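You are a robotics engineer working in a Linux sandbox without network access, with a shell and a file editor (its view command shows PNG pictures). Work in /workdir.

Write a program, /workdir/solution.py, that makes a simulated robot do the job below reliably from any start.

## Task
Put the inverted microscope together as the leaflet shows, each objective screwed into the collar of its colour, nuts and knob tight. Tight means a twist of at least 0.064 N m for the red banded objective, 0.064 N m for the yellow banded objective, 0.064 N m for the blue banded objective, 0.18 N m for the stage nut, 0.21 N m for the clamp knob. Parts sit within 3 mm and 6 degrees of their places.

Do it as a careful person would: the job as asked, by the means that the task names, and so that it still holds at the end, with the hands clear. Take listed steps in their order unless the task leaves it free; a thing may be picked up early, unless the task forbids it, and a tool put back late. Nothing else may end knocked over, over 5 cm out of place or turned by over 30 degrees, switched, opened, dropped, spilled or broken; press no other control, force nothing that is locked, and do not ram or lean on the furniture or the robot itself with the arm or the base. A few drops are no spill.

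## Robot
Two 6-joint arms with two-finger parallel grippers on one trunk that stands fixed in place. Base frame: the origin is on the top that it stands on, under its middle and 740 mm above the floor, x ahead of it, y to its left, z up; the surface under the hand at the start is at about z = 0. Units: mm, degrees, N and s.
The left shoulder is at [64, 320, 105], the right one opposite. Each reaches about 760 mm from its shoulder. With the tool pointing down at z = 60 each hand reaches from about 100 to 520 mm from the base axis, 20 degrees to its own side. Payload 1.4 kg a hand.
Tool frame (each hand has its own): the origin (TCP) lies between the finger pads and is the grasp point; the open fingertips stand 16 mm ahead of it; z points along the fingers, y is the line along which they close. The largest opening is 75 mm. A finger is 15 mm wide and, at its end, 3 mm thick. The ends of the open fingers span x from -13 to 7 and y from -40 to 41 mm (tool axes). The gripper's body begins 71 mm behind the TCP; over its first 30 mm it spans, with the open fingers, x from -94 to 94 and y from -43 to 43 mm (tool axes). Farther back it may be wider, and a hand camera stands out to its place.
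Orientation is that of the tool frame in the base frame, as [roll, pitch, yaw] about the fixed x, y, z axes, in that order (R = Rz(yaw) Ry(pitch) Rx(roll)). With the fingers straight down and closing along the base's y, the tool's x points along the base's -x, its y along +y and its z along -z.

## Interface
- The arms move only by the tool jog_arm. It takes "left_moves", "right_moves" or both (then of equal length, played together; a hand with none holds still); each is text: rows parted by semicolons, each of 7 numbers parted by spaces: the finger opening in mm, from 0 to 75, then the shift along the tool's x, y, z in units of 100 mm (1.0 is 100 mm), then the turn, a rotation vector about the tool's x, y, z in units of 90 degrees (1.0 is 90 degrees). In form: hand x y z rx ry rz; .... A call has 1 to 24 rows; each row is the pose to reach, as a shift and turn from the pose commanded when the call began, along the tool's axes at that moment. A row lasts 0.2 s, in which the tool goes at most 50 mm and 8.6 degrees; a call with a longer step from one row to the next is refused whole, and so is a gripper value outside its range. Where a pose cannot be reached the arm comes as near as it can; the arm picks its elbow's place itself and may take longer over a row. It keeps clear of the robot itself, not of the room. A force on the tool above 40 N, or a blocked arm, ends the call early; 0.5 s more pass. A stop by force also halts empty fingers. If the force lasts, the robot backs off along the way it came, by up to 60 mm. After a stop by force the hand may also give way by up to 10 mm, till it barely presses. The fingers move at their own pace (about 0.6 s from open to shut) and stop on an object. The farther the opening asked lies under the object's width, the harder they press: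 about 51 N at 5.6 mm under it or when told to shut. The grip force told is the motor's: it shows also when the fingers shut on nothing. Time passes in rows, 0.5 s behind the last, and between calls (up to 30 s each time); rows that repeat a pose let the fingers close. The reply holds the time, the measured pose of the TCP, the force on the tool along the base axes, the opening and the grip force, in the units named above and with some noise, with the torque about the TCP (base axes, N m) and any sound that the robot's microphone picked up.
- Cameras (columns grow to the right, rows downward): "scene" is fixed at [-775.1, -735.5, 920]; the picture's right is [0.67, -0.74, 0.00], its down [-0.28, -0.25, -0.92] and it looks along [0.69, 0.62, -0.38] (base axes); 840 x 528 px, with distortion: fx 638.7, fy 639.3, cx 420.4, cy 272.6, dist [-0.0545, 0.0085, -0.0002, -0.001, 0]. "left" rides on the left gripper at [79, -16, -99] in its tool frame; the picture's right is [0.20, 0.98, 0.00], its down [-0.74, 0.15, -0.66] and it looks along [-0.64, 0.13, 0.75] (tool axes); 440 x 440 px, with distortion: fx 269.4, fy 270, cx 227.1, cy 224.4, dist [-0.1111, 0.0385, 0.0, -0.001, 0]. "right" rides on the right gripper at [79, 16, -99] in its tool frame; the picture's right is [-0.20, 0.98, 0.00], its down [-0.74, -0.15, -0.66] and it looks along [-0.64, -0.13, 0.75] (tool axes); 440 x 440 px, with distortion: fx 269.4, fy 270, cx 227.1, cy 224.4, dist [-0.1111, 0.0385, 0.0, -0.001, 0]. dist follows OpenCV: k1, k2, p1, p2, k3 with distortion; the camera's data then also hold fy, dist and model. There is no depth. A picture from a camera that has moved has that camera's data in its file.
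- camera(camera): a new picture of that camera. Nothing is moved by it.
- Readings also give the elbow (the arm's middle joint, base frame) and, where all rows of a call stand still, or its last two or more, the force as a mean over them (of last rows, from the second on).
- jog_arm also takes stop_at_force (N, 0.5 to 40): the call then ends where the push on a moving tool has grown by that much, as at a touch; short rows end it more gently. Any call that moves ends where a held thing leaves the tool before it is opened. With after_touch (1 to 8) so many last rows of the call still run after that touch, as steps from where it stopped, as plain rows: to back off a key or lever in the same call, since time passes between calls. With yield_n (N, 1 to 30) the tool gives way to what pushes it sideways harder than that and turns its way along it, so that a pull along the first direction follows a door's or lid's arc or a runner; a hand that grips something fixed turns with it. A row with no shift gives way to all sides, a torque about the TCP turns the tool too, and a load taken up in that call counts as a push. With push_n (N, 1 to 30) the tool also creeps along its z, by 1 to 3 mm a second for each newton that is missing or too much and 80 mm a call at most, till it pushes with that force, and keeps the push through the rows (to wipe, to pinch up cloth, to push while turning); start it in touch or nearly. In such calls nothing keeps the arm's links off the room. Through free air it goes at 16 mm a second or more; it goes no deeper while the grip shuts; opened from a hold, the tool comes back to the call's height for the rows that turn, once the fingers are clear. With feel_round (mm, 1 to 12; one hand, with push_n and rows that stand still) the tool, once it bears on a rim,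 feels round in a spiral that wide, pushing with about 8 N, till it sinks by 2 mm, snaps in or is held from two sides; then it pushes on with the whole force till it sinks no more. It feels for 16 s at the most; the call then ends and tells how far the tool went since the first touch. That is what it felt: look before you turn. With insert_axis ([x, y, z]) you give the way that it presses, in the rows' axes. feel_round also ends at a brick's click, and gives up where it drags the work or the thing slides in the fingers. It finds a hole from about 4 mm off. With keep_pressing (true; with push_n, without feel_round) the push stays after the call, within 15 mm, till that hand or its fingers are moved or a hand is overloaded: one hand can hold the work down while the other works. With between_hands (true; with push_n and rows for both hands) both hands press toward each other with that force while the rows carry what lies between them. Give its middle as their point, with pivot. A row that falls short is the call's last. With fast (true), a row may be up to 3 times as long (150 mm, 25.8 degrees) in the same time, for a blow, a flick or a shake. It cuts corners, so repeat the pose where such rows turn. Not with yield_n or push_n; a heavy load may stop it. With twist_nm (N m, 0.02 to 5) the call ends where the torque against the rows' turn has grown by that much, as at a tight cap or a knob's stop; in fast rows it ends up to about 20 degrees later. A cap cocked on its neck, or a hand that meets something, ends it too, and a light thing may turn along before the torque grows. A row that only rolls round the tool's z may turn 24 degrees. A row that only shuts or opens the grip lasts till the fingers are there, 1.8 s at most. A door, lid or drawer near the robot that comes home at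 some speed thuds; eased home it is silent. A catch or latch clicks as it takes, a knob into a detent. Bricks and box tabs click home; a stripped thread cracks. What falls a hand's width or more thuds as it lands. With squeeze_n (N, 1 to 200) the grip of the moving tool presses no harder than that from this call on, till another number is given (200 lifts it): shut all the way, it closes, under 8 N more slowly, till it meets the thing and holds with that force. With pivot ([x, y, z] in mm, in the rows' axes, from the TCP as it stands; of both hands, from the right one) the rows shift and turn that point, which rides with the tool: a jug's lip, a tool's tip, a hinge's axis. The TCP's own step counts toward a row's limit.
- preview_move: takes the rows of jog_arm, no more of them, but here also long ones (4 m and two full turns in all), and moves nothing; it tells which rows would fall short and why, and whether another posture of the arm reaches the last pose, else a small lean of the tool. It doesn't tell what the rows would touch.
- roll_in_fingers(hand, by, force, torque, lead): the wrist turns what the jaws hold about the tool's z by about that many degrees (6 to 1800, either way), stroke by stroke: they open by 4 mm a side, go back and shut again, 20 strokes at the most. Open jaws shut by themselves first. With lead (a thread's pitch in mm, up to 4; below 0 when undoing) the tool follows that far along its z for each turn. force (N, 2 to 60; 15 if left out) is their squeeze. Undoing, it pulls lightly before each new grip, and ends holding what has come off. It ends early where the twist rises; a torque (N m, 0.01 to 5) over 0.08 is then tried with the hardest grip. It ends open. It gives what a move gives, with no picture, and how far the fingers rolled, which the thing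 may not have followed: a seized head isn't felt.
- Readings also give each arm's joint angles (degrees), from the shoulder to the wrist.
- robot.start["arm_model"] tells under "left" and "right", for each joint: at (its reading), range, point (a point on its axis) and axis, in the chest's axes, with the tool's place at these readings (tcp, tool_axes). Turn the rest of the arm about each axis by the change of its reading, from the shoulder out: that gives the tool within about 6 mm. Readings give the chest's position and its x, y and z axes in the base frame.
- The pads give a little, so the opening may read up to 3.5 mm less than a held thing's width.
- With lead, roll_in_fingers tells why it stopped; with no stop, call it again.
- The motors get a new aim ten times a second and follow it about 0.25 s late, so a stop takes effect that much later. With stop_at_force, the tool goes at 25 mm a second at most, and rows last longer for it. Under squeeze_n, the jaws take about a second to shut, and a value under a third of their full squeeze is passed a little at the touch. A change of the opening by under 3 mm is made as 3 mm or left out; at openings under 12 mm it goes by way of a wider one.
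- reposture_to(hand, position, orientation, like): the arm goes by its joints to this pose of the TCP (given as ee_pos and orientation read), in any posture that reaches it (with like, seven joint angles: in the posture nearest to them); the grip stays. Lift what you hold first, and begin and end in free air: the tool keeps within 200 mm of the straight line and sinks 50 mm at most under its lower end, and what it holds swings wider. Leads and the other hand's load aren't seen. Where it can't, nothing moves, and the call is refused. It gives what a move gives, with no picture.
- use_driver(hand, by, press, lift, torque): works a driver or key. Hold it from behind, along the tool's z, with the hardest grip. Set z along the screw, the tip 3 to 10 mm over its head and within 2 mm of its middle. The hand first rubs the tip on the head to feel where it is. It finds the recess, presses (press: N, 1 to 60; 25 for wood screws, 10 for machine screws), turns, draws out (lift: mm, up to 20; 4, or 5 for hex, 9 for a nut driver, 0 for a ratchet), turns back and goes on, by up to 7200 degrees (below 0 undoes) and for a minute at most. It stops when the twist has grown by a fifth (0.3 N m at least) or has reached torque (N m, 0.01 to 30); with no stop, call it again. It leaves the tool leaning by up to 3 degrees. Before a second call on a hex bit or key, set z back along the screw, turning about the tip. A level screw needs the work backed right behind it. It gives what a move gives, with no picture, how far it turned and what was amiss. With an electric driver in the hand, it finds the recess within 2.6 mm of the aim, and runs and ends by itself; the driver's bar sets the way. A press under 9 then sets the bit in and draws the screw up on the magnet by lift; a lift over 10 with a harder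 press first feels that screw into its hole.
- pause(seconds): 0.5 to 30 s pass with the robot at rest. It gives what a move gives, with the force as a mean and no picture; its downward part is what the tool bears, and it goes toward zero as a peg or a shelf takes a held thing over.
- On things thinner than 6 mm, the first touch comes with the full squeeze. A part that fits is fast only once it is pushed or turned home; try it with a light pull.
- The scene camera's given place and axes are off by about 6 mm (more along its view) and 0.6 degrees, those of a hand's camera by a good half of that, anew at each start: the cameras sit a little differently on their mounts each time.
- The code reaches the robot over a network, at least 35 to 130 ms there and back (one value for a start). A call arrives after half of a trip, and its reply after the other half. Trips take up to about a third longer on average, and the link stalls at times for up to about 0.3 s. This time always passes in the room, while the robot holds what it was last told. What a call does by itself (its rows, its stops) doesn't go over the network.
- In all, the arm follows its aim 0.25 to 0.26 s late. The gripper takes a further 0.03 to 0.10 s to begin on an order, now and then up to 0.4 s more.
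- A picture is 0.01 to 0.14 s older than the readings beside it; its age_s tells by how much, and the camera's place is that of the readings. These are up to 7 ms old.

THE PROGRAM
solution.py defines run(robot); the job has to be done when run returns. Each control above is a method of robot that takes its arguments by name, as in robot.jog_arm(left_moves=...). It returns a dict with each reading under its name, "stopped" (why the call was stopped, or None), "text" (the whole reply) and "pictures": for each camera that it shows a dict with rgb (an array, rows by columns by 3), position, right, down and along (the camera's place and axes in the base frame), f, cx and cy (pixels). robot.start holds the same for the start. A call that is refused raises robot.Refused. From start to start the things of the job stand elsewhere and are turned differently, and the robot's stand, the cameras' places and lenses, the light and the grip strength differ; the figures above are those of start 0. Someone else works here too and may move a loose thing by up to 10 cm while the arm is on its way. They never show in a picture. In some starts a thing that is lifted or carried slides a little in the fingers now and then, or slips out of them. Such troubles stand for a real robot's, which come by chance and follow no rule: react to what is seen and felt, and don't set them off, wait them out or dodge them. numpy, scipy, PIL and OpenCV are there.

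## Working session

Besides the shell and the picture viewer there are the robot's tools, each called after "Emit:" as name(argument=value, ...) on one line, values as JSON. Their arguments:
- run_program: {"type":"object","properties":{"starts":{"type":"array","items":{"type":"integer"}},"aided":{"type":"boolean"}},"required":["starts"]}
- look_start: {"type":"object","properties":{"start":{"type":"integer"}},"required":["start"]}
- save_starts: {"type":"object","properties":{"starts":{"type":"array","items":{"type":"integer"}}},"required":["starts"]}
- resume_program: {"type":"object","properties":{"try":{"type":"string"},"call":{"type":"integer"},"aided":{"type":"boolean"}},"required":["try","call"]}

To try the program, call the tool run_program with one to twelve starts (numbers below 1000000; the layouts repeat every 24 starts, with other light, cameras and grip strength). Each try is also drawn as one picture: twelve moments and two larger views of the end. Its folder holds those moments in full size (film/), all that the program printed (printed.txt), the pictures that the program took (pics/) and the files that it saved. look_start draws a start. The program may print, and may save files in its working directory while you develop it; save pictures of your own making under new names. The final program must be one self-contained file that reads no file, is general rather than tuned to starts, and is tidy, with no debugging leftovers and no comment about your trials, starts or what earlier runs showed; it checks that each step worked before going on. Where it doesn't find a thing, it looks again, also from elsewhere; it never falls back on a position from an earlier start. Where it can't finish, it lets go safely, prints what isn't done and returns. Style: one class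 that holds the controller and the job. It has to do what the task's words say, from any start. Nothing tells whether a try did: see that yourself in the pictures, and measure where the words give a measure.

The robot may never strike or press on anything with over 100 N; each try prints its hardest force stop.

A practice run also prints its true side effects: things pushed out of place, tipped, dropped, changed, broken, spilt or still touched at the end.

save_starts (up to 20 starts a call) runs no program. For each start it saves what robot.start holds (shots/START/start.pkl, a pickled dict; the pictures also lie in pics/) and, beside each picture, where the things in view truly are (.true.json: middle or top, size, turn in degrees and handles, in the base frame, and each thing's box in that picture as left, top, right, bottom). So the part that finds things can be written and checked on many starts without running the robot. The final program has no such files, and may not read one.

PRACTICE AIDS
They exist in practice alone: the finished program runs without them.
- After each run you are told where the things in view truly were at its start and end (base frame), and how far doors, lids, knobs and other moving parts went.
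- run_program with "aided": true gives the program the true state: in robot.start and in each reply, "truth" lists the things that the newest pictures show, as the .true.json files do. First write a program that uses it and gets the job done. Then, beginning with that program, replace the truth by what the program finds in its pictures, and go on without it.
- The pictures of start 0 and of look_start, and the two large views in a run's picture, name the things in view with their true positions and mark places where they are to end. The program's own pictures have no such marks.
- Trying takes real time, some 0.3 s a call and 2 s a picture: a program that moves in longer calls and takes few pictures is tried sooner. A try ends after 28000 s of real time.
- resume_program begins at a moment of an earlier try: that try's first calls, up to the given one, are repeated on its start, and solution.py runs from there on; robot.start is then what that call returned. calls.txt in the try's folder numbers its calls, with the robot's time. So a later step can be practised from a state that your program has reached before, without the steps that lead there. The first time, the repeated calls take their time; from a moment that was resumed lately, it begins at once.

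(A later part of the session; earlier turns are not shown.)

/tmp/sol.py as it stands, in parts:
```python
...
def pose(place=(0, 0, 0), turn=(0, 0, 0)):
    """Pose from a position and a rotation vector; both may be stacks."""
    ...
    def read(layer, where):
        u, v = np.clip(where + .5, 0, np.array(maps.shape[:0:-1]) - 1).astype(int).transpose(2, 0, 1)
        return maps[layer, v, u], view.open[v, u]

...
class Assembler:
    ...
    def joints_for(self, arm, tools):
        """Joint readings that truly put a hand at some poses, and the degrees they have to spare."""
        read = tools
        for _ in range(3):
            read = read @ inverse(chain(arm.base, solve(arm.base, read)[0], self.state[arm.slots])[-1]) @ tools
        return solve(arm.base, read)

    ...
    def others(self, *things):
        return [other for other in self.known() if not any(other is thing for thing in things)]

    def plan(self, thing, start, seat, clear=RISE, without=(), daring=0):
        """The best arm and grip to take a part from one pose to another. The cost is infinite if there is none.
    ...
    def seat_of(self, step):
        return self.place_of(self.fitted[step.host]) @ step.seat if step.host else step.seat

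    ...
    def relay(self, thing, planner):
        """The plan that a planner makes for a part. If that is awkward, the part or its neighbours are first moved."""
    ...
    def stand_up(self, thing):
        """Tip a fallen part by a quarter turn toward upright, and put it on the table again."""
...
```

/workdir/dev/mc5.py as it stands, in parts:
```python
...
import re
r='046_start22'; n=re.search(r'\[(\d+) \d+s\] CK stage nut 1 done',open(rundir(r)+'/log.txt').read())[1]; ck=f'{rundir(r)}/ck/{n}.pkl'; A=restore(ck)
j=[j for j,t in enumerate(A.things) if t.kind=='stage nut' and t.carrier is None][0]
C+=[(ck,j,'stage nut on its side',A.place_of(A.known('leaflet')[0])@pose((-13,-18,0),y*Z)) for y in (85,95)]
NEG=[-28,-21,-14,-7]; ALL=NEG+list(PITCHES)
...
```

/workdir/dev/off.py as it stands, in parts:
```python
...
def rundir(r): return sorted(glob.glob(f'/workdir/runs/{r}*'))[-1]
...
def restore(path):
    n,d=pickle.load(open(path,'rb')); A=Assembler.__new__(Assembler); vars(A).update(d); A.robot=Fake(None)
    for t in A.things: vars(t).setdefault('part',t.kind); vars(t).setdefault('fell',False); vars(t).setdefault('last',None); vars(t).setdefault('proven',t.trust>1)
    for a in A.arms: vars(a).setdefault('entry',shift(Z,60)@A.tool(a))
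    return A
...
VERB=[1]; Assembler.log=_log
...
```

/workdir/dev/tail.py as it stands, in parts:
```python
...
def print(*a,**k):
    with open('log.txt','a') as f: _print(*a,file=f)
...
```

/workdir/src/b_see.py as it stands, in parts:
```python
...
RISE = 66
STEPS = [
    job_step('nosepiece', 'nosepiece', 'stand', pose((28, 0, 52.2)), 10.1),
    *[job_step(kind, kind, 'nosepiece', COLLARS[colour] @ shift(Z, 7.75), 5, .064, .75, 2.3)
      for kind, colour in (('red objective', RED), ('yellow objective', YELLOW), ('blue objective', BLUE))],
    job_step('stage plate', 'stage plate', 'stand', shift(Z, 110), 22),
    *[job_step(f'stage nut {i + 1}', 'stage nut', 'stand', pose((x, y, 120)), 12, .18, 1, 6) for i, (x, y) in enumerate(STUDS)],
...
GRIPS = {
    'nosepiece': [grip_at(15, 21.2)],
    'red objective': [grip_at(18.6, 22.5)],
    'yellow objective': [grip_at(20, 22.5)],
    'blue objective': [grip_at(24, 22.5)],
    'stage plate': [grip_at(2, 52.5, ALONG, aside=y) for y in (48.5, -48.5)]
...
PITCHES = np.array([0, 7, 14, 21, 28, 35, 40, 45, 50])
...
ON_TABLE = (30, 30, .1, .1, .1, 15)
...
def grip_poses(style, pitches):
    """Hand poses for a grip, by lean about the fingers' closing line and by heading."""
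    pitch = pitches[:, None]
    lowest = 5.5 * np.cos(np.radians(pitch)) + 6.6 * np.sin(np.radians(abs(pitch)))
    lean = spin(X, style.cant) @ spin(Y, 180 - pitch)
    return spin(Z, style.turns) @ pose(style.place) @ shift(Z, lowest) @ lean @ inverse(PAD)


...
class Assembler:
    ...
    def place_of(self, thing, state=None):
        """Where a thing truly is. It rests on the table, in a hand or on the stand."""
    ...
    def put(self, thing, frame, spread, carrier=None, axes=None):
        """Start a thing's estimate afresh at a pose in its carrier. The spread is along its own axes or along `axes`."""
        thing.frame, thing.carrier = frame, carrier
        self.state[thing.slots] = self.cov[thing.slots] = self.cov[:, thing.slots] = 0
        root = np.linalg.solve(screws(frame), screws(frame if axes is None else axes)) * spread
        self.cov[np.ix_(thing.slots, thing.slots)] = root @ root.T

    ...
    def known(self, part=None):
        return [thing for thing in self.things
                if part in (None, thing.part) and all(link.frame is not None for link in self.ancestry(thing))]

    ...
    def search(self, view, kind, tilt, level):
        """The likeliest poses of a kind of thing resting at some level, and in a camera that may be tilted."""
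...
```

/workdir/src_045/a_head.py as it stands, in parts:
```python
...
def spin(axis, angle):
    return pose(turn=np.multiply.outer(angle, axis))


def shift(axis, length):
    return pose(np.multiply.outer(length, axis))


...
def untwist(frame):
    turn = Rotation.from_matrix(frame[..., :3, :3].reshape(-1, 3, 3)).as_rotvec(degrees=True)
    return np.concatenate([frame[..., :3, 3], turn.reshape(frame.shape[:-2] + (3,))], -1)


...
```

```bash
cd /workdir; cat src/c_move.py
```

```text
    # ------------------------------------------------------------ moving

    def joints_for(self, arm, tools):
        """Joint readings that truly put a hand at some poses, and the degrees they have to spare."""
        read = tools
        for _ in range(3):
            read = read @ inverse(chain(arm.base, solve(arm.base, read)[0], self.state[arm.slots])[-1]) @ tools
        return solve(arm.base, read)

    def reading_for(self, arm, tools):
        return chain(arm.base, self.joints_for(arm, tools)[0])[-1]

    def jog(self, arm, reads, hold=0, **options):
        """Send a hand through poses as its motors read them. Returns why it was stopped, if it was."""
        reads = np.array([arm.aim] * int(arm.opening != arm.opened) + [*reads] + [reads[-1]] * hold)
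        arm.opened = arm.opening
        for first in range(0, len(reads), 24):
            rows = untwist(inverse(arm.aim) @ reads[first:first + 24]) / np.repeat([100, 90], 3)
            text = ';'.join(' '.join(f'{value:.5f}' for value in (arm.opening, *row)) for row in rows)
            reply = self.robot.jog_arm(**{arm.name + '_moves': text}, **options)
            self.note(reply)
            arm.aim, arm.parked = reads[first + len(rows) - 1], False
            short = any(words in reply['text'] for words in ('out of reach', 'short by'))
            if reply['stopped'] or short:
                arm.aim = arm.read
            if self.check_load(arm):
                raise RuntimeError('a part slipped out of the fingers')
            if short:
                self.shun(arm, 'the arm could not follow its path')
            if reply['stopped']:
                return reply['stopped']
        return None

    @staticmethod
    def shun(arm, trouble):
        """Give up a move, and keep away from the arm's present posture from now on."""
        arm.blocked = np.vstack([arm.blocked, solve(arm.base, arm.read)[0]])
        raise RuntimeError(trouble)

    def check_load(self, arm):
        """Tell whether a hand has lost its load; that then has to be found again."""
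        lost = arm.held and arm.gap < arm.least_gap
        if lost:
            self.forget(arm.held)
            arm.held.fell, arm.held = True, None
        return lost

    def follow(self, arm, tools, pace=1., hold=2, **options):
        """Take a hand smoothly along closely spaced poses as read."""
        steps = untwist(inverse(tools[:-1]) @ tools[1:])
        length = np.r_[0, np.cumsum(np.maximum(norm(steps[:, :3]) / 36, norm(steps[:, 3:]) / 7) / pace + 1e-9)]
        rows = int(length[-1] + min(2, 1.5 * np.sqrt(length[-1]))) + 1
        speed = np.minimum(np.minimum(np.arange(rows) + 1, rows - np.arange(rows)), 3)
        place = np.interp(np.cumsum(speed) / speed.sum() * length[-1], length, np.arange(len(tools)))
        index = np.minimum(place.astype(int), len(steps) - 1)
        return self.jog(arm, tools[index] @ twist(steps[index] * (place - index)[:, None]), hold, **options)

    def slide(self, arm, goal, pace=.5, **options):
        """Move a hand along a straight line to a true pose."""
        start = self.tool(arm)
        way = start @ twist(np.linspace(0, 1, 6)[:, None] * untwist(inverse(start) @ goal))
        reads = self.reading_for(arm, way)
        return self.follow(arm, np.array([arm.aim, *reads[1:]]), pace, **options)

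    def creep(self, arm, goal):
        """Move a hand slowly by what it lacks to a true pose, adding to whatever push it has."""
        lacking = inverse(arm.read) @ self.reading_for(arm, goal)
        self.follow(arm, np.array([arm.aim, arm.aim @ lacking]), .06, hold=1)

    def back_off(self, arm, length):
        """Leave a part or a seat the way the hand came, as far as the arm reaches."""
        goals = shift(arm.way_out, np.linspace(0, length, 12)) @ self.tool(arm)
        reached = np.cumprod(self.joints_for(arm, goals)[1] > -1).sum()
        self.slide(arm, goals[max(reached - 1, 0)], hold=1)

    def set_fingers(self, arm, opening, squeeze=200):
        arm.opening = float(np.clip(opening, 0, 75))
        self.jog(arm, [arm.aim], 0 if opening else 2, squeeze_n=squeeze)

    def room(self, arm, joints, gap, things, floor, held=None):
        """Least free room round an arm at stacks of joint readings. `held` is a ball cover of its load."""
        frames = chain(arm.base, joints, self.state[arm.slots])
        balls = np.vstack([hand_balls(gap, arm.mount)] + [held] * (held is not None))
        hand, links = carry(frames[-1], balls[:, :3]), link_balls(frames)
        points, radii = np.concatenate([hand, links[..., 9:, :]], -2), np.r_[balls[:, 3], LINK_BALLS[9:, 4]]
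        own = np.concatenate([links[..., :9, :], np.broadcast_to(LINK_BALLS[:9, 4:], links[..., :9, :1].shape)], -1)
        fixed = np.vstack([TRUNK] + [FOOT_PLATE + [*other.base[:3, 3], 0] for other in self.arms])
        over_floor = points[..., 2] - floor - 8 * np.r_[(balls[:, 2] < -60) & (balls[:, 3] > 1), LINK_BALLS[9:, 4] > 0]
        rooms = [(np.minimum(self.distance_to(things, points) - 8 * (radii > 15), over_floor) - radii).min(-1),
                 (self.distance_to(things, links[..., 4:9, :]) - LINK_BALLS[4:9, 4] - 8).min(-1),
                 3 * (between(hand, balls[:, 3], own) - 18), 3 * (between(points, radii, fixed) - 22)]
        if len(arm.blocked):
            rooms.append(10 * (norm(joints[..., None, :] - arm.blocked).min(-1) - 5))
        return np.minimum.reduce(rooms)

    def free_room(self, arm, joints):
        """Room for a journey: high over things not yet found, wide of the free pillar, and with the dish level."""
        things = [thing for thing in self.known() if not self.is_arm(thing.carrier)]
        in_hand = arm.held and inverse(self.tool(arm)) @ self.place_of(arm.held)
        held = arm.held and cover(MODELS[arm.held.kind], in_hand)
        pillar = self.known('lamp pillar')
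        floor = LOW if self.known('stand') and (arm.held or pillar and pillar[0].trust > 0) else HIGH
        room = self.room(arm, joints, arm.gap, things, floor - 22, held)
        if pillar and pillar[0].carrier is None:
            beside = self.room(arm, joints, arm.gap, pillar, -99, held)
            room = np.minimum(room, np.maximum(.4 * beside, beside - 35))
        if arm.held and arm.held.kind == 'culture dish':
            lean = norm((chain(arm.base, joints, self.state[arm.slots])[-1] @ in_hand)[..., :2, 2])
            room = np.minimum(room, 4 * (13 - np.degrees(lean)))
        return room

    def route(self, arm, ends, margin):
        """The shortest way between two postures through random raised ones that keeps some margin, as straight legs."""
        upright = arm.held is not None and arm.held.kind == 'culture dish'
        share = self.random.choice([0, 0, .15, .3, .5, .7, .85, 1, 1], (400, 1))
        tools = chain(arm.base, ends[0] + share * (ends[1] - ends[0]))[-1]
        outward = unit((tools[:, :3, 3] - arm.base[:3, 3]) * [1, 1, 0])
        offsets = self.random.uniform((-170, -60, 0, 0, -50), (50, 60, 190, 35 * (not upright), 50), (400, 5))
        out, side, up, lean, turn = (offsets * self.random.uniform(.2, 1.2, (400, 1))).T[..., None]
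        tools[:, :3, :3] = (pose(turn=-lean * np.cross(Z, outward)) @ pose(turn=turn * Z) @ tools)[:, :3, :3]
        tools[:, :3, 3] += out * outward + side * np.cross(Z, outward) + up * Z
        vias, spare = solve(arm.base, tools)
        vias = vias[spare > 2]
        nodes = np.r_[ends, vias[self.free_room(arm, vias) > margin + 2][:70]]
        tips, rooms = chain(arm.base, ends)[-1][:, :3, 3], self.free_room(arm, ends)
        lengths = norm((nodes[:, None] - nodes) * [7, 6, 6, 4, 3, 1.5]) + 30
        legs = {}
        while len(legs) < 250:
            before = shortest_path(lengths, directed=False, indices=0, return_predecessors=True)[1]
            if before[1] < 0:
                break
            way = [1]
            while way[0]:
                way.insert(0, before[way[0]])
            unchecked = [leg for leg in zip(way, way[1:]) if leg not in legs]
            if not unchecked:
                self.log('travel', arm.name, nodes[way].round(), len(legs), rooms, margin)
                return [legs[leg] for leg in zip(way, way[1:])]
            a, b = unchecked[0]
            joints = legs[a, b] = np.linspace(nodes[a], nodes[b], 3 + int(lengths[a, b] / 14))
            gone = norm(chain(arm.base, joints)[-1][:, None, :3, 3] - tips)
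            if (self.free_room(arm, joints) < np.minimum((rooms - 2 + margin * gone / 100).min(1), margin)).any():
                lengths[a, b] = lengths[b, a] = 0
        return None

    def travel(self, arm, goal):
        """Take a hand round all things to a true pose."""
        end, spare = self.joints_for(arm, goal)
        if spare < 0:
            raise RuntimeError('a pose is out of reach')
        ends = np.array([solve(arm.base, arm.read)[0], end])
        legs = next(filter(None, (self.route(arm, ends, margin) for margin in (20, 16, 12, 9, 7, 5))), None)
        if not legs:
            raise RuntimeError('there is no free way for the arm')
        arm.aim, arm.way_out = arm.read, None
        for leg in legs:
            if self.follow(arm, chain(arm.base, leg)[-1], .6 if arm.held else 1, 2 * (leg is legs[-1])):
                self.shun(arm, 'the arm met something on its way')

    @staticmethod
    def lookout(arm, heading, reach, height, pitch, turn=0):
        """A pose of the hand in the axes of its arm; all numbers may be stacks."""
        place = np.multiply.outer(reach, X) + np.multiply.outer(height, Z)
        return arm.base @ spin(Z, heading) @ pose(place) @ spin(Z, turn) @ spin(Y, 180 - np.asarray(pitch))

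    def park(self, arm):
        if not arm.parked:
            self.travel(arm, self.lookout(arm, 95 if arm.name == 'left' else -30, 240, 225, 22))
            arm.parked = True

    def give_way_to(self, arm):
        self.park(self.arms[arm is self.arms[0]])

    # ------------------------------------------------------------ searching

    def sight(self, arm, cameras, points, hidden=False):
        """How well a hand's camera shows some points from each of many poses, from 0 to 1."""
        local = carry(inverse(cameras), points)
        pixel = project(arm.view, local)
        u, v = np.moveaxis(np.clip(pixel, 0, np.array(arm.view.open.shape[::-1]) - 1).astype(int), -1, 0)
        steep = (cameras[..., None, 2, 3] - points[:, 2]) / norm(local)
        value = arm.inner[v, u] * (local[..., 2] > 60) * np.clip(1.7 - norm(local) / 300, 0, 1) * np.clip(3 * steep - .6, 0, 1)
        if hidden:
            scene = [(MODELS[thing.kind], inverse(cameras) @ self.place_of(thing)) for thing in self.known()]
            shown = np.flatnonzero(value)
            value[shown] *= cast(scene, unit(local[shown]))[0] > norm(local[shown]) - 45
        return value

    def vantage(self, arm, points, weights):
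        """Go to where a hand's camera best shows some points, and look."""
        here = solve(arm.base, arm.read)[0]
        first = -90 if arm.name == 'left' else -15
        near = 480 if self.known('leaflet') else 260
        tools = self.lookout(arm, *self.random.uniform((first, 130, 90, 0, -75), (100, near, 250, 40, 75), (900, 5)).T)
        joints, spare = self.joints_for(arm, tools)
        keep = spare > 3
        keep[keep] = self.free_room(arm, joints[keep]) > 22 + min(self.doubt(arm, arm.read), 20)
        if not keep.any():
            raise RuntimeError('there is no free place to look from')
        tools, cameras = tools[keep], tools[keep] @ arm.mount
        ease = self.random.uniform(.85, 1, len(tools)) / (1 + abs(joints[keep] - here)[:, 0] / 200)
        best = np.argsort(-self.sight(arm, cameras, points) @ weights * ease)[:10]
        gains = [self.sight(arm, cameras[i], points, True) @ weights * ease[i] for i in best]
        self.travel(arm, tools[best[np.argmax(gains)]])
        return self.look(arm)

    def doubt(self, arm, tool, thing=None):
        """Spread of a hand's true place at a pose, as seen from a thing if one is given."""
        errors = self.state[arm.slots] + .01 * np.eye(len(arm.slots) + 1, len(arm.slots), -1)
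        tips = chain(arm.base, solve(arm.base, tool)[0], errors)[-1][:, :3, 3]
        slope = np.zeros((3, len(self.state)))
        slope[:, arm.slots] = (tips[1:] - tips[0]).T / .01
        if thing:
            motion = self.motions(self.state)[id(thing)]
            slope -= motion[:3] + np.cross(motion[3:].T, tips[0]).T
        return np.sqrt(np.trace(slope @ self.cov @ slope.T))

    def explore(self):
        """Look at what is left unsearched of the table, and again at things that were seen only once."""
        arm, lost = self.arms[0], any(thing.frame is None for thing in self.things)
        unsure = [self.centre_of(thing) for thing in self.known()
                  if thing.trust < 1 and thing.carrier is None and thing.kind != 'leaflet']
        stand = self.known('stand')
        centre = self.place_of(stand[0])[:3, 3] if stand else arm.base[:3, 3] + 250 * X
        weights = self.unseen * np.exp(-(norm(self.cells - centre) / 480) ** 4) * (self.distance_to(self.known(), self.cells) > 0)
        self.searching = True
        self.give_way_to(arm)
        self.vantage(arm, np.vstack([self.cells, *unsure]), np.r_[weights * lost, [8] * len(unsure)])

    def survey(self):
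        """Calibrate both cameras and find everything."""
        for arm in self.arms:
            arm.view = self.picture(arm)
            self.calibrate_mount(arm.view)
            border = np.pad(self.picture(arm).open[1:-1, 1:-1], 1).astype(np.uint8)
            arm.inner = np.clip(cv2.distanceTransform(border, cv2.DIST_L2, 3) / 25 - .3, 0, 1)
            here = self.tool(arm)
            heading = solve(arm.base, arm.read)[0][0]
            self.slide(arm, shift(Z, 225 - here[2, 3]) @ here @ pose(turn=-24 * spin(Z, heading)[:3, 1] @ here[:3, :3]), 1)
        left, right = self.arms
        self.park(right)
        for heading, reach in ((0, 140), (20, 140), (-15, 200), (10, 180), (-30, 140), (40, 140), (-8, 130)):
            if not (self.known('stand') and self.known('leaflet')):
                self.travel(left, self.lookout(left, heading, reach, 215, 26))
                self.look(left)
        for count in range(30):
            if all(thing.frame is not None and (thing.trust > 0 or thing.kind == 'leaflet' or count > 12)
                   for thing in self.things):
                break
            self.explore()
        if not self.known('stand'):
            raise RuntimeError('the stand cannot be found')
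        self.fitted['stand'] = self.known('stand')[0]
        self.log('CK', 'survey')
```

```bash
cd /workdir; sed -n 1,330p src/b_see.py
```

```text
# ---------------------------------------------------------------- the job

STOCK = {kind: 2 if kind in ('stage nut', 'eyepiece', 'eyecup') else 1 for kind in MODELS}
# Turn about its own axis after which a thing looks the same (others: any turn).
PERIOD = {'stand': 360, 'leaflet': 360, 'nosepiece': 360, 'lamp arm': 360, 'stage plate': 180, 'lamp pillar': 180}


def job_step(name, kind, host, seat, depth, twist=0., lead=1., rest=0., hover=16.):
    """A part, what it goes on, its final pose there, how far it slides on, and how much higher it is brought.

    A screwed part also has the torque that makes it tight, its lead, and the height at which its thread takes.
    """
    return Record(name=name, kind=kind, host=host, seat=seat, depth=depth, twist=twist, lead=lead, rest=rest,
                  clear=depth + hover, tilt=np.eye(4))


def table_step(kind, spot):
    return job_step(kind, kind, None, spot, 0, hover=RISE)


# How far a part is lifted straight up before it travels.
RISE = 66
STEPS = [
    job_step('nosepiece', 'nosepiece', 'stand', pose((28, 0, 52.2)), 10.1),
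    *[job_step(kind, kind, 'nosepiece', COLLARS[colour] @ shift(Z, 7.75), 5, .064, .75, 2.3)
      for kind, colour in (('red objective', RED), ('yellow objective', YELLOW), ('blue objective', BLUE))],
    job_step('stage plate', 'stage plate', 'stand', shift(Z, 110), 22),
    *[job_step(f'stage nut {i + 1}', 'stage nut', 'stand', pose((x, y, 120)), 12, .18, 1, 6) for i, (x, y) in enumerate(STUDS)],
    job_step('dish ring', 'dish ring', 'stage plate', shift(Z, 3), 7),
    job_step('culture dish', 'culture dish', 'dish ring', shift(Z, 12), 5),
    job_step('lamp pillar', 'lamp pillar', 'stand', pose((112.5, 0, 49.3)), 50.5),
    job_step('lamp arm', 'lamp arm', 'lamp pillar', shift(Z, 146), 21, hover=30),
    job_step('clamp knob', 'clamp knob', 'lamp pillar', shift(Z, 168), 13, .21, 1, 6),
    job_step('condenser', 'condenser', 'lamp arm', LAMP_RING @ shift(Z, -19.9), 36.2),
    job_step('light filter', 'light filter', 'condenser', shift(Z, 42.3), 5.7),
    job_step('lamp housing', 'lamp housing', 'lamp arm', LAMP_RING @ shift(Z, 16.3), 12),
    *[job_step(f'eyepiece {i + 1}', 'eyepiece', 'stand', tube @ shift(Z, -22), 22) for i, tube in enumerate(TUBES)],
    *[job_step(f'eyecup {i + 1}', 'eyecup', f'eyepiece {i + 1}', shift(Z, 44), 10) for i in range(2)]]

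ALONG, ACROSS, ROUND = (0, 180), (90, 270), range(0, 360, 15)


def grip_at(tip, width, turns=ROUND, ahead=0., aside=0., handicap=0, skew=0, cant=0, slack=16, squeeze=200, squash=0):
    """A grip: the fingertips' height, the part's width there, the hand's headings and its offset from the part's axis.

    With a skew the fingers come down that much out of line, and turn the part as they close.
    With a cant the hand leans that much to its side. The fingers open wider than the part by the slack.
    """
    gap = min(width + slack + .6 * abs(skew), 75)
    tip = max(tip, 2 + gap / 2 * np.sin(np.radians(abs(cant))))
    return Record(place=(ahead, aside, tip), tip=tip, width=width, turns=np.array(turns), handicap=handicap, skew=skew,
                  cant=cant, squeeze=squeeze, squash=squash, gap=gap)


GRIPS = {
    'nosepiece': [grip_at(15, 21.2)],
    'red objective': [grip_at(18.6, 22.5)],
    'yellow objective': [grip_at(20, 22.5)],
    'blue objective': [grip_at(24, 22.5)],
    'stage plate': [grip_at(2, 52.5, ALONG, aside=y) for y in (48.5, -48.5)]
                   + [grip_at(2, 57.5, ACROSS, aside=y, handicap=3) for y in (51, -51)],
    'stage nut': [grip_at(4, 26)],
    'dish ring': [grip_at(9, 58)],
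    'culture dish': [grip_at(6.8, 35, squeeze=8)],
    'lamp pillar': [grip_at(z, width, turns) for z in (104, 120) for width, turns in ((32, ALONG), (26, ACROSS))],
    'lamp arm': [grip_at(3, 22.6, [0], -50), grip_at(3, 22.6, [180], 50), grip_at(16.3, 35.7, ACROSS)],
    'clamp knob': [grip_at(4, 32)],
    'condenser': [grip_at(38, 39.7)],
    'light filter': [grip_at(7.5, 31.6, squeeze=20)],
    'lamp housing': [grip_at(22, 49.5)],
    'eyepiece': [grip_at(29, 29.7)],
    'eyecup': [grip_at(13, 7, aside=y, squeeze=30) for y in (16.2, -16.2)]}
PITCHES = np.array([0, 7, 14, 21, 28, 35, 40, 45, 50])
# The middle of the finger pads, in the tool's axes.
PAD = shift(Z, 10)
# Spread of a roughly known pose on the table, and how far seated parts may lean.
ON_TABLE = (30, 30, .1, .1, .1, 15)
LEAN = {'stand': .02, 'lamp pillar': .12, 'lamp arm': .7}
# How far the parts that screws bear on may shift and turn in their seats between two pictures.
SEAT_PLAY = {'nosepiece': (.2, .2, 0, .1, .1, 1.2), 'stage plate': (.25, .25, .1, .05, .05, .2),
             'lamp pillar': (.1, .1, 0, .1, .1, .3), 'lamp arm': (.15, .15, .2, .4, .4, .4)}
# A leaning hand gives way outward at a touch, so parts with little lead-in are aimed this much short of their seat.
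UNDERSHOOT = {'lamp arm': 1, 'clamp knob': .6, 'light filter': .6}
# Reach in pixels of each stage of a wide edge match.
WIDE = (7, 6, 5, 4, 3, 2, 2)
# Travelling heights before and after the tall things are found.
HIGH, LOW = 195, 62
# Heights at which a fallen part can lie: the table, the stand's deck and the stage plate.
LEVELS = (0, 50, 120)

# The postures in which things can rest. Each has a model of its own, the part's pose in it,
# and the posture that is a quarter turn nearer to upright.
POSTURES = {kind: Record(part=kind, rest=np.eye(4), nearer=None) for kind in MODELS}


def add_posture(kind, part, rest, nearer):
    POSTURES[kind], MODELS[kind] = Record(part=part, rest=rest, nearer=nearer), moved(MODELS[part], rest)


def on_its_side(part, along, height, width, slant=0., roll=0, **softness):
    """A lying part is gripped some way along its axis, which is at some height there and may slant; or by its ends."""
    kind, tip, half = part + (' on its edge' if roll else ' on its side'), max(height - 8.5, 2), MODELS[part].centre[2]
    add_posture(kind, part, shift(Z, height) @ spin(Y, slant - 90) @ pose(-along * Z, roll * Z), part)
    GRIPS[kind] = [grip_at(tip, width, ALONG, skew=skew, handicap=1.2 * abs(skew), **softness) for skew in (0, 25, -25)]
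    if half < 30:
        askew = min(25, 250 / half)
        GRIPS[kind] += [grip_at(tip, width, ALONG, skew=skew, cant=cant, slack=9, handicap=30 + abs(skew), **softness)
                        for cant in (18, -18) for skew in (0, 25, -25)]
        GRIPS[kind] += [grip_at(tip, 2 * half, [90 * side], ahead, side * (half - along), skew=skew, slack=16 - abs(ahead),
                                handicap=20 + 2 * abs(ahead) + abs(skew), squeeze=20)
                        for side in (1, -1) for ahead, skew in ((0, 0), *grid((5, -5), (0, askew, -askew)))]
    PERIOD[kind] = 360


def upside_down(part, height, width, **softness):
    add_posture(part + ' upside down', part, shift(Z, 2 * MODELS[part].centre[2]) @ spin(Y, 180), part + ' on its side')
    GRIPS[part + ' upside down'] = [grip_at(max(height - 8.5, 2), width, **softness)]


on_its_side('red objective', 19, 11.3, 22.5)
on_its_side('yellow objective', 22, 11.3, 22.5)
on_its_side('blue objective', 26, 11.3, 22.5)
on_its_side('stage nut', 11, 13, 26)
on_its_side('dish ring', 13, 29, 58)
on_its_side('clamp knob', 12, 16, 32)
on_its_side('lamp pillar', 112, 13, 32)
on_its_side('lamp pillar', 112, 16, 26, roll=90)
on_its_side('condenser', 42, 20.5, 39.7, 8.9)
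on_its_side('light filter', 11, 15.8, 31.6, squeeze=20)
on_its_side('lamp housing', 32, 24.8, 49.5)
on_its_side('eyepiece', 36, 14.9, 29.7)
on_its_side('eyecup', 17, 19.2, 38, 10.2, squeeze=7, squash=24)
upside_down('stage nut', 10.5, 26)
upside_down('dish ring', 10.5, 58)
upside_down('clamp knob', 11, 32)
upside_down('condenser', 30, 29.5)
upside_down('light filter', 11, 31.6, squeeze=20)
upside_down('lamp housing', 30, 49.5)
upside_down('eyepiece', 24, 29.7)
upside_down('eyecup', 17, 32.8, squeeze=7, squash=19)


def grip_poses(style, pitches):
    """Hand poses for a grip, by lean about the fingers' closing line and by heading."""
    pitch = pitches[:, None]
    lowest = 5.5 * np.cos(np.radians(pitch)) + 6.6 * np.sin(np.radians(abs(pitch)))
    lean = spin(X, style.cant) @ spin(Y, 180 - pitch)
    return spin(Z, style.turns) @ pose(style.place) @ shift(Z, lowest) @ lean @ inverse(PAD)


def idle_turn(kind, offset):
    """The share of a pose's turn about z that makes no difference to a kind of thing."""
    turn = np.degrees(np.arctan2(offset[1, 0] - offset[0, 1], offset[0, 0] + offset[1, 1]))
    return PERIOD[kind] * round(turn / PERIOD[kind]) if kind in PERIOD else turn


class Assembler:
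    """Controls both arms, keeps track of all things, and does the job."""

    def __init__(self, robot):
        self.robot = robot
        self.state, self.cov = np.zeros(0), np.zeros((0, 0))
        self.things = [Record(part=kind, kind=kind, frame=None, carrier=None, trust=0, proven=False, last=None, fell=False,
                              tight=False, slots=self.new_slots(ON_TABLE))
                       for kind, count in STOCK.items() for _ in range(count)]
        self.arms = [self.new_arm(name) for name in ('left', 'right')]
        self.note(robot.start)
        self.fitted = {}
        self.random = np.random.default_rng(0)
        cells = grid(np.arange(0, 760, 25), np.arange(-950, 951, 25), [15])
        self.cells = cells[self.in_work_area(cells)]
        self.unseen, self.searching = np.ones(len(self.cells)), False

    # ------------------------------------------------------------ the filter

    def new_slots(self, spread):
        start = len(self.state)
        self.state, self.cov = np.pad(self.state, (0, len(spread))), np.pad(self.cov, (0, len(spread)))
        slots = np.arange(start, len(self.state))
        self.cov[slots, slots] = np.square(spread)
        return slots

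    def new_arm(self, name):
        start = self.robot.start
        foot = np.add(start['arm_model'][name]['point'][0], start['chest position'])
        read = self.read_pose(start, name)
        slots = self.new_slots(np.r_[FOOT_SPREAD[name], ARM_SPREAD[6:]])
        return Record(name=name, base=pose((*foot[:2], 0)), slots=slots, aim=read, last_look=read,
                      mount=inverse(read) @ self.camera_pose(start['pictures'][name]), opening=75., opened=75.,
                      table=None, held=None, entry=None, way_out=None, blocked=np.zeros((0, 6)), parked=False)

    @staticmethod
    def read_pose(reply, name):
        turn = Rotation.from_euler('xyz', reply[name + '_orientation'], degrees=True)
        return pose(reply[name + '_ee_pos'], turn.as_rotvec(degrees=True))

    @staticmethod
    def camera_pose(picture):
        turn = Rotation.from_matrix(np.transpose([picture[key] for key in ('right', 'down', 'along')]))
        return pose(picture['position'], turn.as_rotvec(degrees=True))

    def note(self, reply):
        for arm in self.arms:
            arm.read, arm.gap = self.read_pose(reply, arm.name), reply[arm.name + '_finger_gap']
            arm.force, arm.torque = (np.array(reply[arm.name + key]) for key in ('_contact_force', '_wrist_torque'))

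    def tool(self, arm, state=None):
        """Where a hand truly is."""
        state = self.state if state is None else state
        return chain(arm.base, solve(arm.base, arm.read)[0], state[..., arm.slots])[-1]

    def camera(self, arm, state=None):
        state = self.state if state is None else state
        return self.tool(arm, state) @ arm.mount @ twist(state[..., arm.slots[MOUNT]])

    def place_of(self, thing, state=None):
        """Where a thing truly is. It rests on the table, in a hand or on the stand."""
        if thing.frame is None:
            raise RuntimeError(f'the {thing.kind} is not where it was')
        state = self.state if state is None else state
        own = thing.frame @ twist(state[thing.slots])
        if thing.carrier is None:
            return own
        return (self.tool if self.is_arm(thing.carrier) else self.place_of)(thing.carrier, state) @ own

    def centre_of(self, thing, state=None):
        return carry(self.place_of(thing, state), [MODELS[thing.kind].centre])[0]

    def is_arm(self, carrier):
        return any(carrier is arm for arm in self.arms)

    def put(self, thing, frame, spread, carrier=None, axes=None):
        """Start a thing's estimate afresh at a pose in its carrier. The spread is along its own axes or along `axes`."""
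        thing.frame, thing.carrier = frame, carrier
        self.state[thing.slots] = self.cov[thing.slots] = self.cov[:, thing.slots] = 0
        root = np.linalg.solve(screws(frame), screws(frame if axes is None else axes)) * spread
        self.cov[np.ix_(thing.slots, thing.slots)] = root @ root.T

    def ancestry(self, thing):
        """A thing and all that carries it."""
        if thing is None or self.is_arm(thing):
            return []
        return [thing] + self.ancestry(thing.carrier)

    def motions(self, state):
        """For each hand, camera and thing: the world motion that each entry of the state gives it."""
        found = {}
        for arm in self.arms:
            nudged = np.tile(state, (len(arm.slots), 1))
            nudged[np.arange(len(arm.slots)), arm.slots] += .01
            for key, locate in ((id(arm), self.tool), (arm.name, self.camera)):
                here, found[key] = locate(arm, state), np.zeros((6, len(state)))
                found[key][:, arm.slots] = screws(here) @ untwist(inverse(here) @ locate(arm, nudged)).T / .01
        for thing in sorted(self.known(), key=lambda thing: len(self.ancestry(thing))):
            found[id(thing)] = found.get(id(thing.carrier), np.zeros((6, len(state)))).copy()
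            found[id(thing)][:, thing.slots] = screws(self.place_of(thing, state))
        return found

    def known(self, part=None):
        return [thing for thing in self.things
                if part in (None, thing.part) and all(link.frame is not None for link in self.ancestry(thing))]

    # ------------------------------------------------------------ seeing

    def picture(self, arm):
        """Take a picture, and let the drift forget as much as the hand has moved since the last one."""
        shot = self.robot.camera(camera=arm.name)['pictures'][arm.name]
        arm.read = self.camera_pose(shot) @ inverse(arm.mount)
        moved, arm.last_look = untwist(inverse(arm.last_look) @ arm.read), arm.read
        keep, slots = np.exp(-.6 - norm(moved[:3]) / 100 - norm(moved[3:]) / 30), arm.slots[PLAY.start:]
        self.state[slots] *= keep
        self.cov[slots] *= keep
        self.cov[:, slots] *= keep
        self.cov[slots, slots] += (1 - keep ** 2) * ARM_SPREAD[PLAY.start:] ** 2
        image = cv2.GaussianBlur(np.asarray(shot['rgb'], np.float32), (0, 0), .6)
        noise = np.median(norm(image[:200, 2:] - image[:200, :-2]))
        view = Record(arm=arm, image=image, grain=max(.6 * noise, .008 * np.median(image[:200])), maps={}, merit={},
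                      lens=np.array([[shot['f'], 0, shot['cx']], [0, shot['fy'], shot['cy']], [0, 0, 1]]),
                      distortion=np.array(shot['dist'], float))
        rows, columns = image.shape[:2]
        pixels = grid(np.arange(2, rows, 4), np.arange(2, columns, 4))[:, ::-1]
        rays, camera = rays_of(view, pixels), self.camera(arm)
        owner = cast(self.scene(arm, self.state), rays)[2]
        hand = ((owner >= 0) & (owner < 3)).reshape(-1, len(range(2, columns, 4))).astype(np.uint8)
        view.open = cv2.dilate(cv2.resize(hand, (columns, rows), interpolation=cv2.INTER_NEAREST), np.ones((7, 7))) == 0
        bare = pixels[(owner < 0) & self.in_work_area(self.on_level(camera, rays, 0)) & view.open[pixels[:, 1], pixels[:, 0]]]
        if len(bare) > 1500 or arm.table is None:
            arm.table = np.median(hues(image)[bare[:, 1], bare[:, 0]], 0)
        view.table = arm.table
        return view

    @staticmethod
    def on_level(camera, rays, height):
        """Where rays from a camera meet a level plane."""
        rays = rays @ camera[:3, :3].T
        return camera[:3, 3] + rays * ((height - camera[2, 3]) / np.minimum(rays[:, 2], -1e-3))[:, None]

    def in_work_area(self, points):
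        reach = np.array([norm(points[..., :2] - arm.base[:2, 3]) for arm in self.arms])
        return (reach.min(0) < 700) & (reach.min(0) > 90) & (norm(points[..., :2]) > 70) & (points[..., 0] > -20)

    def scene(self, arm, state):
        """Models and poses in a hand's camera: its fingers, its palm, then all known things."""
        seen_from = inverse(self.camera(arm, state))
        tool = seen_from @ self.tool(arm, state)
        hand = [(finger, tool @ shift(Y, side * arm.gap / 2)) for finger, side in zip(FINGERS, (1, -1))] + [(PALM, tool)]
        return hand + [(MODELS[thing.kind], seen_from @ self.place_of(thing, state)) for thing in self.known()]

    def index_of(self, thing):
        return 3 + [other is thing for other in self.known()].index(True)

    def match(self, view, things, reaches=(3, 2.5, 2, 2), fingers=False, guess=None):
        """Fit the state to a picture's edges, without yet believing it.

        `guess` maps points in the camera to where a coarse search has found them.
        """
        arm, state = view.arm, self.state.copy()
        owners = [arm] * 3 + self.known()
        subjects = [i for i, owner in enumerate(owners) if any(owner is thing for thing in things) or i < 2 * fingers]
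        motions, cov = self.motions(state), self.cov
        for stage, reach in enumerate([None] * (guess is not None) + list(reaches)):
            scene, camera = self.scene(arm, state), self.camera(arm, state)
            if stage % 2 == 0 or stage == 1 and guess is not None:
                edges = subjects and trace(view, scene, subjects)
                if not (edges and len(edges.curve)):
                    return Record(state=self.state, cov=self.cov, quality={}, extent={}, surprise=0, agreed=0, expected=0)
                room = elbow_room(edges)
            frames = np.array([frame for _, frame in scene])
```

```bash
cd /workdir/dev; cat > u18.py <<'EOF'
from off import *
import re
r='046_start22'
L=open(rundir(r)+'/log.txt').read(); n=re.search(r'\[(\d+) \d+s\] CK stage nut 1 done',L)[1]
A=restore(f'{rundir(r)}/ck/{n}.pkl')
lf=A.known('leaflet')[0]; F=A.place_of(lf)
th=[t for t in A.known('stage nut') if t.carrier is None][0]
th.kind='stage nut on its side'
print(len(GRIPS[th.kind]),[(g.place,g.skew,g.cant,round(g.gap,1)) for g in GRIPS[th.kind]])
for xy in ((-13,-18),(-16,-18),(-20,-18)):
  for yaw in (85,95,110):
    A.put(th,F@pose((*xy,0),yaw*Z),ON_TABLE); here=A.place_of(th)
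    out=[]
    for d in (0,2,4.5):
        t=time.process_time(); p=A.plan(th,here,here,daring=d); out.append((round(float(p.cost)),p.arm.name,p.style.skew,p.style.cant,p.style.place,p.pitch) if np.isfinite(p.cost) else None)
    print(xy,yaw,out,round(time.process_time()-t,1),flush=True)
EOF
(ulimit -v 2500000; timeout 280 python3 u18.py)
```

```text
23 [((0.0, 0.0, 4.5), 0, 0, 42.0), ((0.0, 0.0, 4.5), 25, 0, 57.0), ((0.0, 0.0, 4.5), -25, 0, 57.0), ((0.0, 0.0, np.float64(7.407797401561579)), 0, 18, 35.0), ((0.0, 0.0, np.float64(9.725424859373685)), 25, 18, 50.0), ((0.0, 0.0, np.float64(9.725424859373685)), -25, 18, 50.0), ((0.0, 0.0, np.float64(7.407797401561579)), 0, -18, 35.0), ((0.0, 0.0, np.float64(9.725424859373685)), 25, -18, 50.0), ((0.0, 0.0, np.float64(9.725424859373685)), -25, -18, 50.0), ((0, np.float64(-4.0), 4.5), 0, 0, np.float64(30.0)), ((np.int64(5), np.float64(-4.0), 4.5), np.int64(0), 0, np.float64(25.0)), ((np.int64(5), np.float64(-4.0), 4.5), np.int64(25), 0, np.float64(40.0)), ((np.int64(5), np.float64(-4.0), 4.5), np.int64(-25), 0, np.float64(40.0)), ((np.int64(-5), np.float64(-4.0), 4.5), np.int64(0), 0, np.float64(25.0)), ((np.int64(-5), np.float64(-4.0), 4.5), np.int64(25), 0, np.float64(40.0)), ((np.int64(-5), np.float64(-4.0), 4.5), np.int64(-25), 0, np.float64(40.0)), ((0, np.float64(4.0), 4.5), 0, 0, np.float64(30.0)), ((np.int64(5), np.float64(4.0), 4.5), np.int64(0), 0, np.float64(25.0)), ((np.int64(5), np.float64(4.0), 4.5), np.int64(25), 0, np.float64(40.0)), ((np.int64(5), np.float64(4.0), 4.5), np.int64(-25), 0, np.float64(40.0)), ((np.int64(-5), np.float64(4.0), 4.5), np.int64(0), 0, np.float64(25.0)), ((np.int64(-5), np.float64(4.0), 4.5), np.int64(25), 0, np.float64(40.0)), ((np.int64(-5), np.float64(4.0), 4.5), np.int64(-25), 0, np.float64(40.0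))]
(-13, -18) 85 [None, None, None] 0.5
(-13, -18) 95 [None, None, None] 0.5
(-13, -18) 110 [None, None, None] 0.5
(-16, -18) 85 [None, None, None] 0.5
(-16, -18) 95 [None, None, None] 0.5
(-16, -18) 110 [None, None, None] 0.5
(-20, -18) 85 [None, None, None] 0.5
(-20, -18) 95 [None, None, None] 0.5
(-20, -18) 110 [None, None, None] 0.5
```

```bash
cd /workdir/dev; cat > u19.py <<'EOF'
from off import *
import re
r='046_start22'
L=open(rundir(r)+'/log.txt').read(); n=re.search(r'\[(\d+) \d+s\] CK stage nut 1 done',L)[1]
A=restore(f'{rundir(r)}/ck/{n}.pkl')
lf=A.known('leaflet')[0]; F=A.place_of(lf)
print(untwist(F), [a.base[:3,3] for a in A.arms])
for t in A.known(): print(t.kind,t.carrier is None,A.place_of(t)[:3,3].round())
th=[t for t in A.known('stage nut') if t.carrier is None][0]
th.kind='stage nut on its side'
A.put(th,F@pose((-13,-18,0),90*Z),ON_TABLE); here=A.place_of(th); print(untwist(here))
arm=A.arms[0]
for style in GRIPS[th.kind]:
    g=here@spin(Z,style.skew)@grip_poses(style,PITCHES)
    poses=shift(Z,np.array([0,.3,1])*RISE)@g[...,None,:,:]; j,sp=A.joints_for(arm,poses); ok=sp.min(-1)>2
    out=[]
    for name,things in (('leaflet',[lf]),('rest',A.others(th,lf)),('all',A.others(th)),('none',[])):
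        if ok.any():
            room=A.room(arm,j[ok],style.gap,things,-8); out.append(np.minimum(room.min(-1),room[...,-1]-6).max())
    print(np.round(style.place),style.skew,style.cant,ok.sum(),np.round(out,1))
EOF
(ulimit -v 2500000; timeout 280 python3 u19.py); sed -n '/^def hand_balls/,/^def /p;/^def cover/,/^def /p' ../src/a_head.py; grep -n "def distance_to" -A14 ../src/b_see.py; grep -n leaflet ../src/a_head.py
```

```text
[494.45 227.19   0.06  -0.1   -0.09  -0.3 ] [array([ 59.9, 299.9,   0. ]), array([  59.9, -300.1,    0. ])]
stand True [301. 289.   0.]
leaflet True [494. 227.   0.]
nosepiece False [294. 262.  52.]
red objective False [302. 289.  60.]
yellow objective False [312. 241.  60.]
blue objective False [266. 256.  60.]
stage plate False [301. 289. 110.]
stage nut False [379. 337. 120.]
stage nut True [464.  94.  -0.]
dish ring True [357. 527.  -0.]
culture dish True [ 226. -146.    0.]
lamp pillar True [ 349. -181.    0.]
lamp arm True [ 381. -119.   -0.]
clamp knob True [329. 696.  -0.]
condenser True [524. 518.  -0.]
light filter True [ 129. -113.    0.]
lamp housing True [482. 593.  -0.]
eyepiece True [562. 595.   0.]
eyepiece True [263. 623.   0.]
eyecup True [384. 607.  -0.]
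eyecup True [417. 706.  -0.]
[481.35 209.25   0.07  -0.15   0.01  89.7 ]
[0. 0. 4.] 0 0 11 [-13.3  13.  -13.3  13. ]
[0. 0. 4.] 25 0 8 [-16.7  12.8 -16.9  13. ]
[0. 0. 4.] -25 0 11 [-16.7  13.  -16.7  13. ]
[0. 0. 7.] 0 18 9 [-6.5 10.5 -6.5 10.5]
[ 0.  0. 10.] 25 18 9 [-7.4  3.5 -8.4 10.5]
[ 0.  0. 10.] -25 18 4 [-9.6 10.2 -9.6 10.2]
[0. 0. 7.] 0 -18 5 [-6.5 10.4 -6.5 10.4]
[ 0.  0. 10.] 25 -18 4 [-13.7   1.1 -13.8  10.5]
[ 0.  0. 10.] -25 -18 9 [-7.4 10.5 -7.4 10.5]
[ 0. -4.  4.] 0 0 0 []
[ 5. -4.  4.] 0 0 0 []
[ 5. -4.  4.] 25 0 0 []
[ 5. -4.  4.] -25 0 0 []
[-5. -4.  4.] 0 0 0 []
[-5. -4.  4.] 25 0 0 []
[-5. -4.  4.] -25 0 0 []
[0. 4. 4.] 0 0 8 [  4.3   4.7 -12.   13. ]
[5. 4. 4.] 0 0 8 [  0.2   9.5 -13.   13. ]
[5. 4. 4.] 25 0 8 [-5.3 12.7 -5.8 13. ]
[5. 4. 4.] -25 0 8 [ -8.2   4.5 -15.5  13. ]
[-5.  4.  4.] 0 0 8 [  8.6  -0.1 -11.9  13. ]
[-5.  4.  4.] 25 0 8 [ 2.5 12.6  1.6 13. ]
[-5.  4.  4.] -25 0 8 [ -0.3  -5.4 -16.6  13. ]
def hand_balls(gap, camera):
    finger = FINGER_BALLS + [0, gap / 2, 0, 0]
    return np.r_[finger, finger * [1, -1, 1, 1], PALM_BALLS, [[*camera[:3, 3], 20]]]


def cover(body, frame):
def cover(body, frame):
    """Small balls along the edges of a model at a pose."""
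    points = edge_points(body, np.array([300., 200, 300]), 60)[0]
    return np.pad(carry(frame, points[::len(points) // 60 + 1]), ((0, 0), (0, 1)), constant_values=1)


def link_balls(frames):
404:    def distance_to(self, things, points):
405-        """Signed distance from points to the nearest solid of some things, up to 130 mm."""
406-        flat = points.reshape(-1, 3)
407-        nearest = np.full(len(flat), 130.)
408-        for thing in things:
409-            body = MODELS[thing.kind]
410-            local = carry(inverse(self.place_of(thing)), flat)
411-            near = np.flatnonzero(((local - body.centre) ** 2).sum(1) < (body.radius + 130) ** 2)
412-            for solid in body.solids if len(near) else ():
413-                beyond = abs(carry(solid[:12].reshape(3, 4), local[near]))
414-                if not solid[13]:
415-                    beyond = np.c_[norm(beyond[:, :2]), np.full(len(near), -1e3), beyond[:, 2]]
416-                beyond -= solid[12:]
417-                nearest[near] = np.minimum(nearest[near], norm(np.maximum(beyond, 0)) + np.minimum(beyond.max(1), 0))
418-        return nearest.reshape(points.shape[:-1])
1:"""Puts the inverted microscope together as its leaflet shows.
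257:def leaflet_model():
271:    'leaflet': leaflet_model(),
```

```bash
cd /workdir/dev; cat > u18.py <<'EOF'
from off import *
import re
r='046_start22'
L=open(rundir(r)+'/log.txt').read(); n=re.search(r'\[(\d+) \d+s\] CK stage nut 1 done',L)[1]
A=restore(f'{rundir(r)}/ck/{n}.pkl')
lf=A.known('leaflet')[0]; F=A.place_of(lf)
th=[t for t in A.known('stage nut') if t.carrier is None][0]
th.kind='stage nut on its side'
class Took(Exception): pass
def take(thing,p): raise Took(thing.kind,round(float(p.cost)),p.arm.name,p.style.skew,p.style.cant,np.round(p.style.place),p.pitch)
A.take=take; VERB[0]=0
for xy in ((-13,-18),(-16,-18),(-20,-18)):
  for yaw in (85,95,110):
    A.put(th,F@pose((*xy,0),yaw*Z),ON_TABLE); here=A.place_of(th)
    t=time.process_time()
    try: A.stand_up(th)
    except (Took,RuntimeError) as e: print(xy,yaw,e,round(time.process_time()-t,1),flush=True)
EOF
(ulimit -v 2500000; timeout 500 python3 u18.py)
```

```text
(-13, -18) 85 ('stage nut on its side', 96, 'left', np.int64(25), 0, array([-5.,  4.,  4.]), np.int64(21)) 24.3
(-13, -18) 95 ('stage nut on its side', 94, 'left', np.int64(25), 0, array([-5.,  4.,  4.]), np.int64(21)) 16.8
(-13, -18) 110 ('stage nut on its side', 56, 'left', 0, 0, array([0., 4., 4.]), np.int64(21)) 23.6
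(-16, -18) 85 ('stage nut on its side', 97, 'left', np.int64(25), 0, array([5., 4., 4.]), np.int64(28)) 24.4
(-16, -18) 95 ('stage nut on its side', 88, 'left', np.int64(25), 0, array([-5.,  4.,  4.]), np.int64(21)) 8.3
(-16, -18) 110 ('stage nut on its side', 97, 'left', np.int64(25), 0, array([-5.,  4.,  4.]), np.int64(35)) 17.2
(-20, -18) 85 ('stage nut on its side', 66, 'left', 0, -18, array([0., 0., 7.]), np.int64(7)) 16.2
(-20, -18) 95 ('stage nut on its side', 81, 'left', np.int64(25), 0, array([-5.,  4.,  4.]), np.int64(21)) 7.2
(-20, -18) 110 ('stage nut on its side', 89, 'left', np.int64(25), 0, array([-5.,  4.,  4.]), np.int64(21)) 7.7
```

```bash
cd /workdir/dev; cat > u20.py <<'EOF'
from off import *
import re
VERB[0]=0
class Took(Exception): pass
for r in sys.argv[1:]:
    L=open(rundir(r)+'/log.txt').read()
    for name,prev in (('lamp pillar','culture dish'),('lamp arm','lamp pillar')):
        step=[s for s in STEPS if s.name==name][0]
        m=re.search(r'\[(\d+) \d+s\] CK '+prev+' done',L)
        if not m: continue
        A=restore(f'{rundir(r)}/ck/{m[1]}.pkl'); th=A.known(name)[0]
        if th.kind!=th.part: continue
        moves=[]
        def take(thing,p): moves.append((p.arm.name,round(float(p.cost)),int(p.pitch)))
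        def place(thing,st,p): A.put(thing,st.seat,ON_TABLE); moves.append(st.seat[:2,3].round())
        A.take,A.place=take,place
        t=time.process_time(); start=A.place_of(th)[:2,3].round(); first=A.plan(th,A.place_of(th),A.seat_of(step),step.clear)
        try:
            p=A.relay(th,lambda s:A.plan(th,s,A.seat_of(step),step.clear)); res=(p.arm.name,round(float(p.cost)),int(p.pitch))
        except RuntimeError as e: res=e
        print(r,name,start,(first.arm.name,round(float(first.cost),0)),moves,res,round(time.process_time()-t,1),flush=True)
EOF
(ulimit -v 2500000; timeout 560 python3 u20.py 035_start11 035_start4 035_start5 040_start26 040_start27 040_start30 044_start29 044_start35 044_start52 046_start51 046_start54 046_start22)
```

```text
035_start11 lamp pillar [ 377. -159.] ('right', 77.0) [('right', 50, 35), array([289.,  12.])] ('left', 24, 40) 7.7
035_start11 lamp arm [ 487. -142.] ('left', inf) [('right', 45, 14), array([269., -54.])] ('left', 29, 50) 4.8
035_start4 lamp pillar [ 359. -168.] ('right', 77.0) [('right', 49, 35), array([287., -63.])] ('left', 25, 40) 7.1
035_start4 lamp arm [ 510. -100.] ('left', 30.0) [] ('left', 30, 50) 0.1
035_start5 lamp pillar [ 384. -167.] ('right', 79.0) [] ('right', 79, 50) 6.8
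035_start5 lamp arm [ 464. -123.] ('left', 29.0) [] ('left', 29, 50) 0.1
040_start26 lamp pillar [ 369. -165.] ('left', inf) [('right', 46, 28), array([ 222., -125.])] ('left', 23, 35) 7.9
040_start26 lamp arm [ 437. -141.] ('left', 29.0) [] ('left', 29, 45) 0.1
040_start27 lamp pillar [ 365. -159.] ('right', 73.0) [('right', 47, 28), array([247.,  21.])] ('left', 20, 35) 7.9
040_start27 lamp arm [ 482. -133.] ('left', inf) [('left', 34, 45), array([220., -67.])] ('left', 24, 40) 5.2
040_start30 lamp pillar [ 341. -182.] ('right', 83.0) [('left', 38, 50), array([303.,   6.])] ('left', 25, 35) 7.2
040_start30 lamp arm [ 399. -110.] ('left', 28.0) [] ('left', 28, 50) 0.1
044_start29 lamp pillar [ 380. -170.] ('right', 79.0) [('right', 50, 40), array([271.,   1.])] ('left', 23, 35) 6.4
044_start29 lamp arm [ 462. -127.] ('left', 29.0) [] ('left', 29, 50) 0.1
044_start35 lamp pillar [ 380. -157.] ('right', 77.0) [('right', 50, 35), array([269., -17.])] ('left', 24, 40) 7.2
044_start35 lamp arm [ 489. -140.] ('left', inf) [('right', 44, 14), array([288., -94.])] ('left', 29, 50) 4.6
044_start52 lamp pillar [ 356. -171.] ('right', 77.0) [('right', 49, 35), array([349., -30.])] ('left', 24, 40) 7.2
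044_start52 lamp arm [ 507. -103.] ('left', 29.0) [] ('left', 29, 50) 0.1
046_start51 lamp pillar [ 364. -163.] ('right', 75.0) [('right', 48, 35), array([330., -72.])] ('left', 20, 35) 8.4
046_start51 lamp arm [ 480. -135.] ('left', inf) [('left', 35, 45), array([ 287., -112.])] ('left', 24, 40) 5.3
046_start54 lamp pillar [ 346. -177.] ('right', 83.0) [('left', 37, 50), array([121., 594.])] ('left', 25, 35) 7.9
046_start22 lamp pillar [ 349. -181.] ('left', 26.0) [] ('left', 26, 50) 0.2
046_start22 lamp arm [ 381. -119.] ('left', 25.0) [] ('left', 25, 40) 0.1
```

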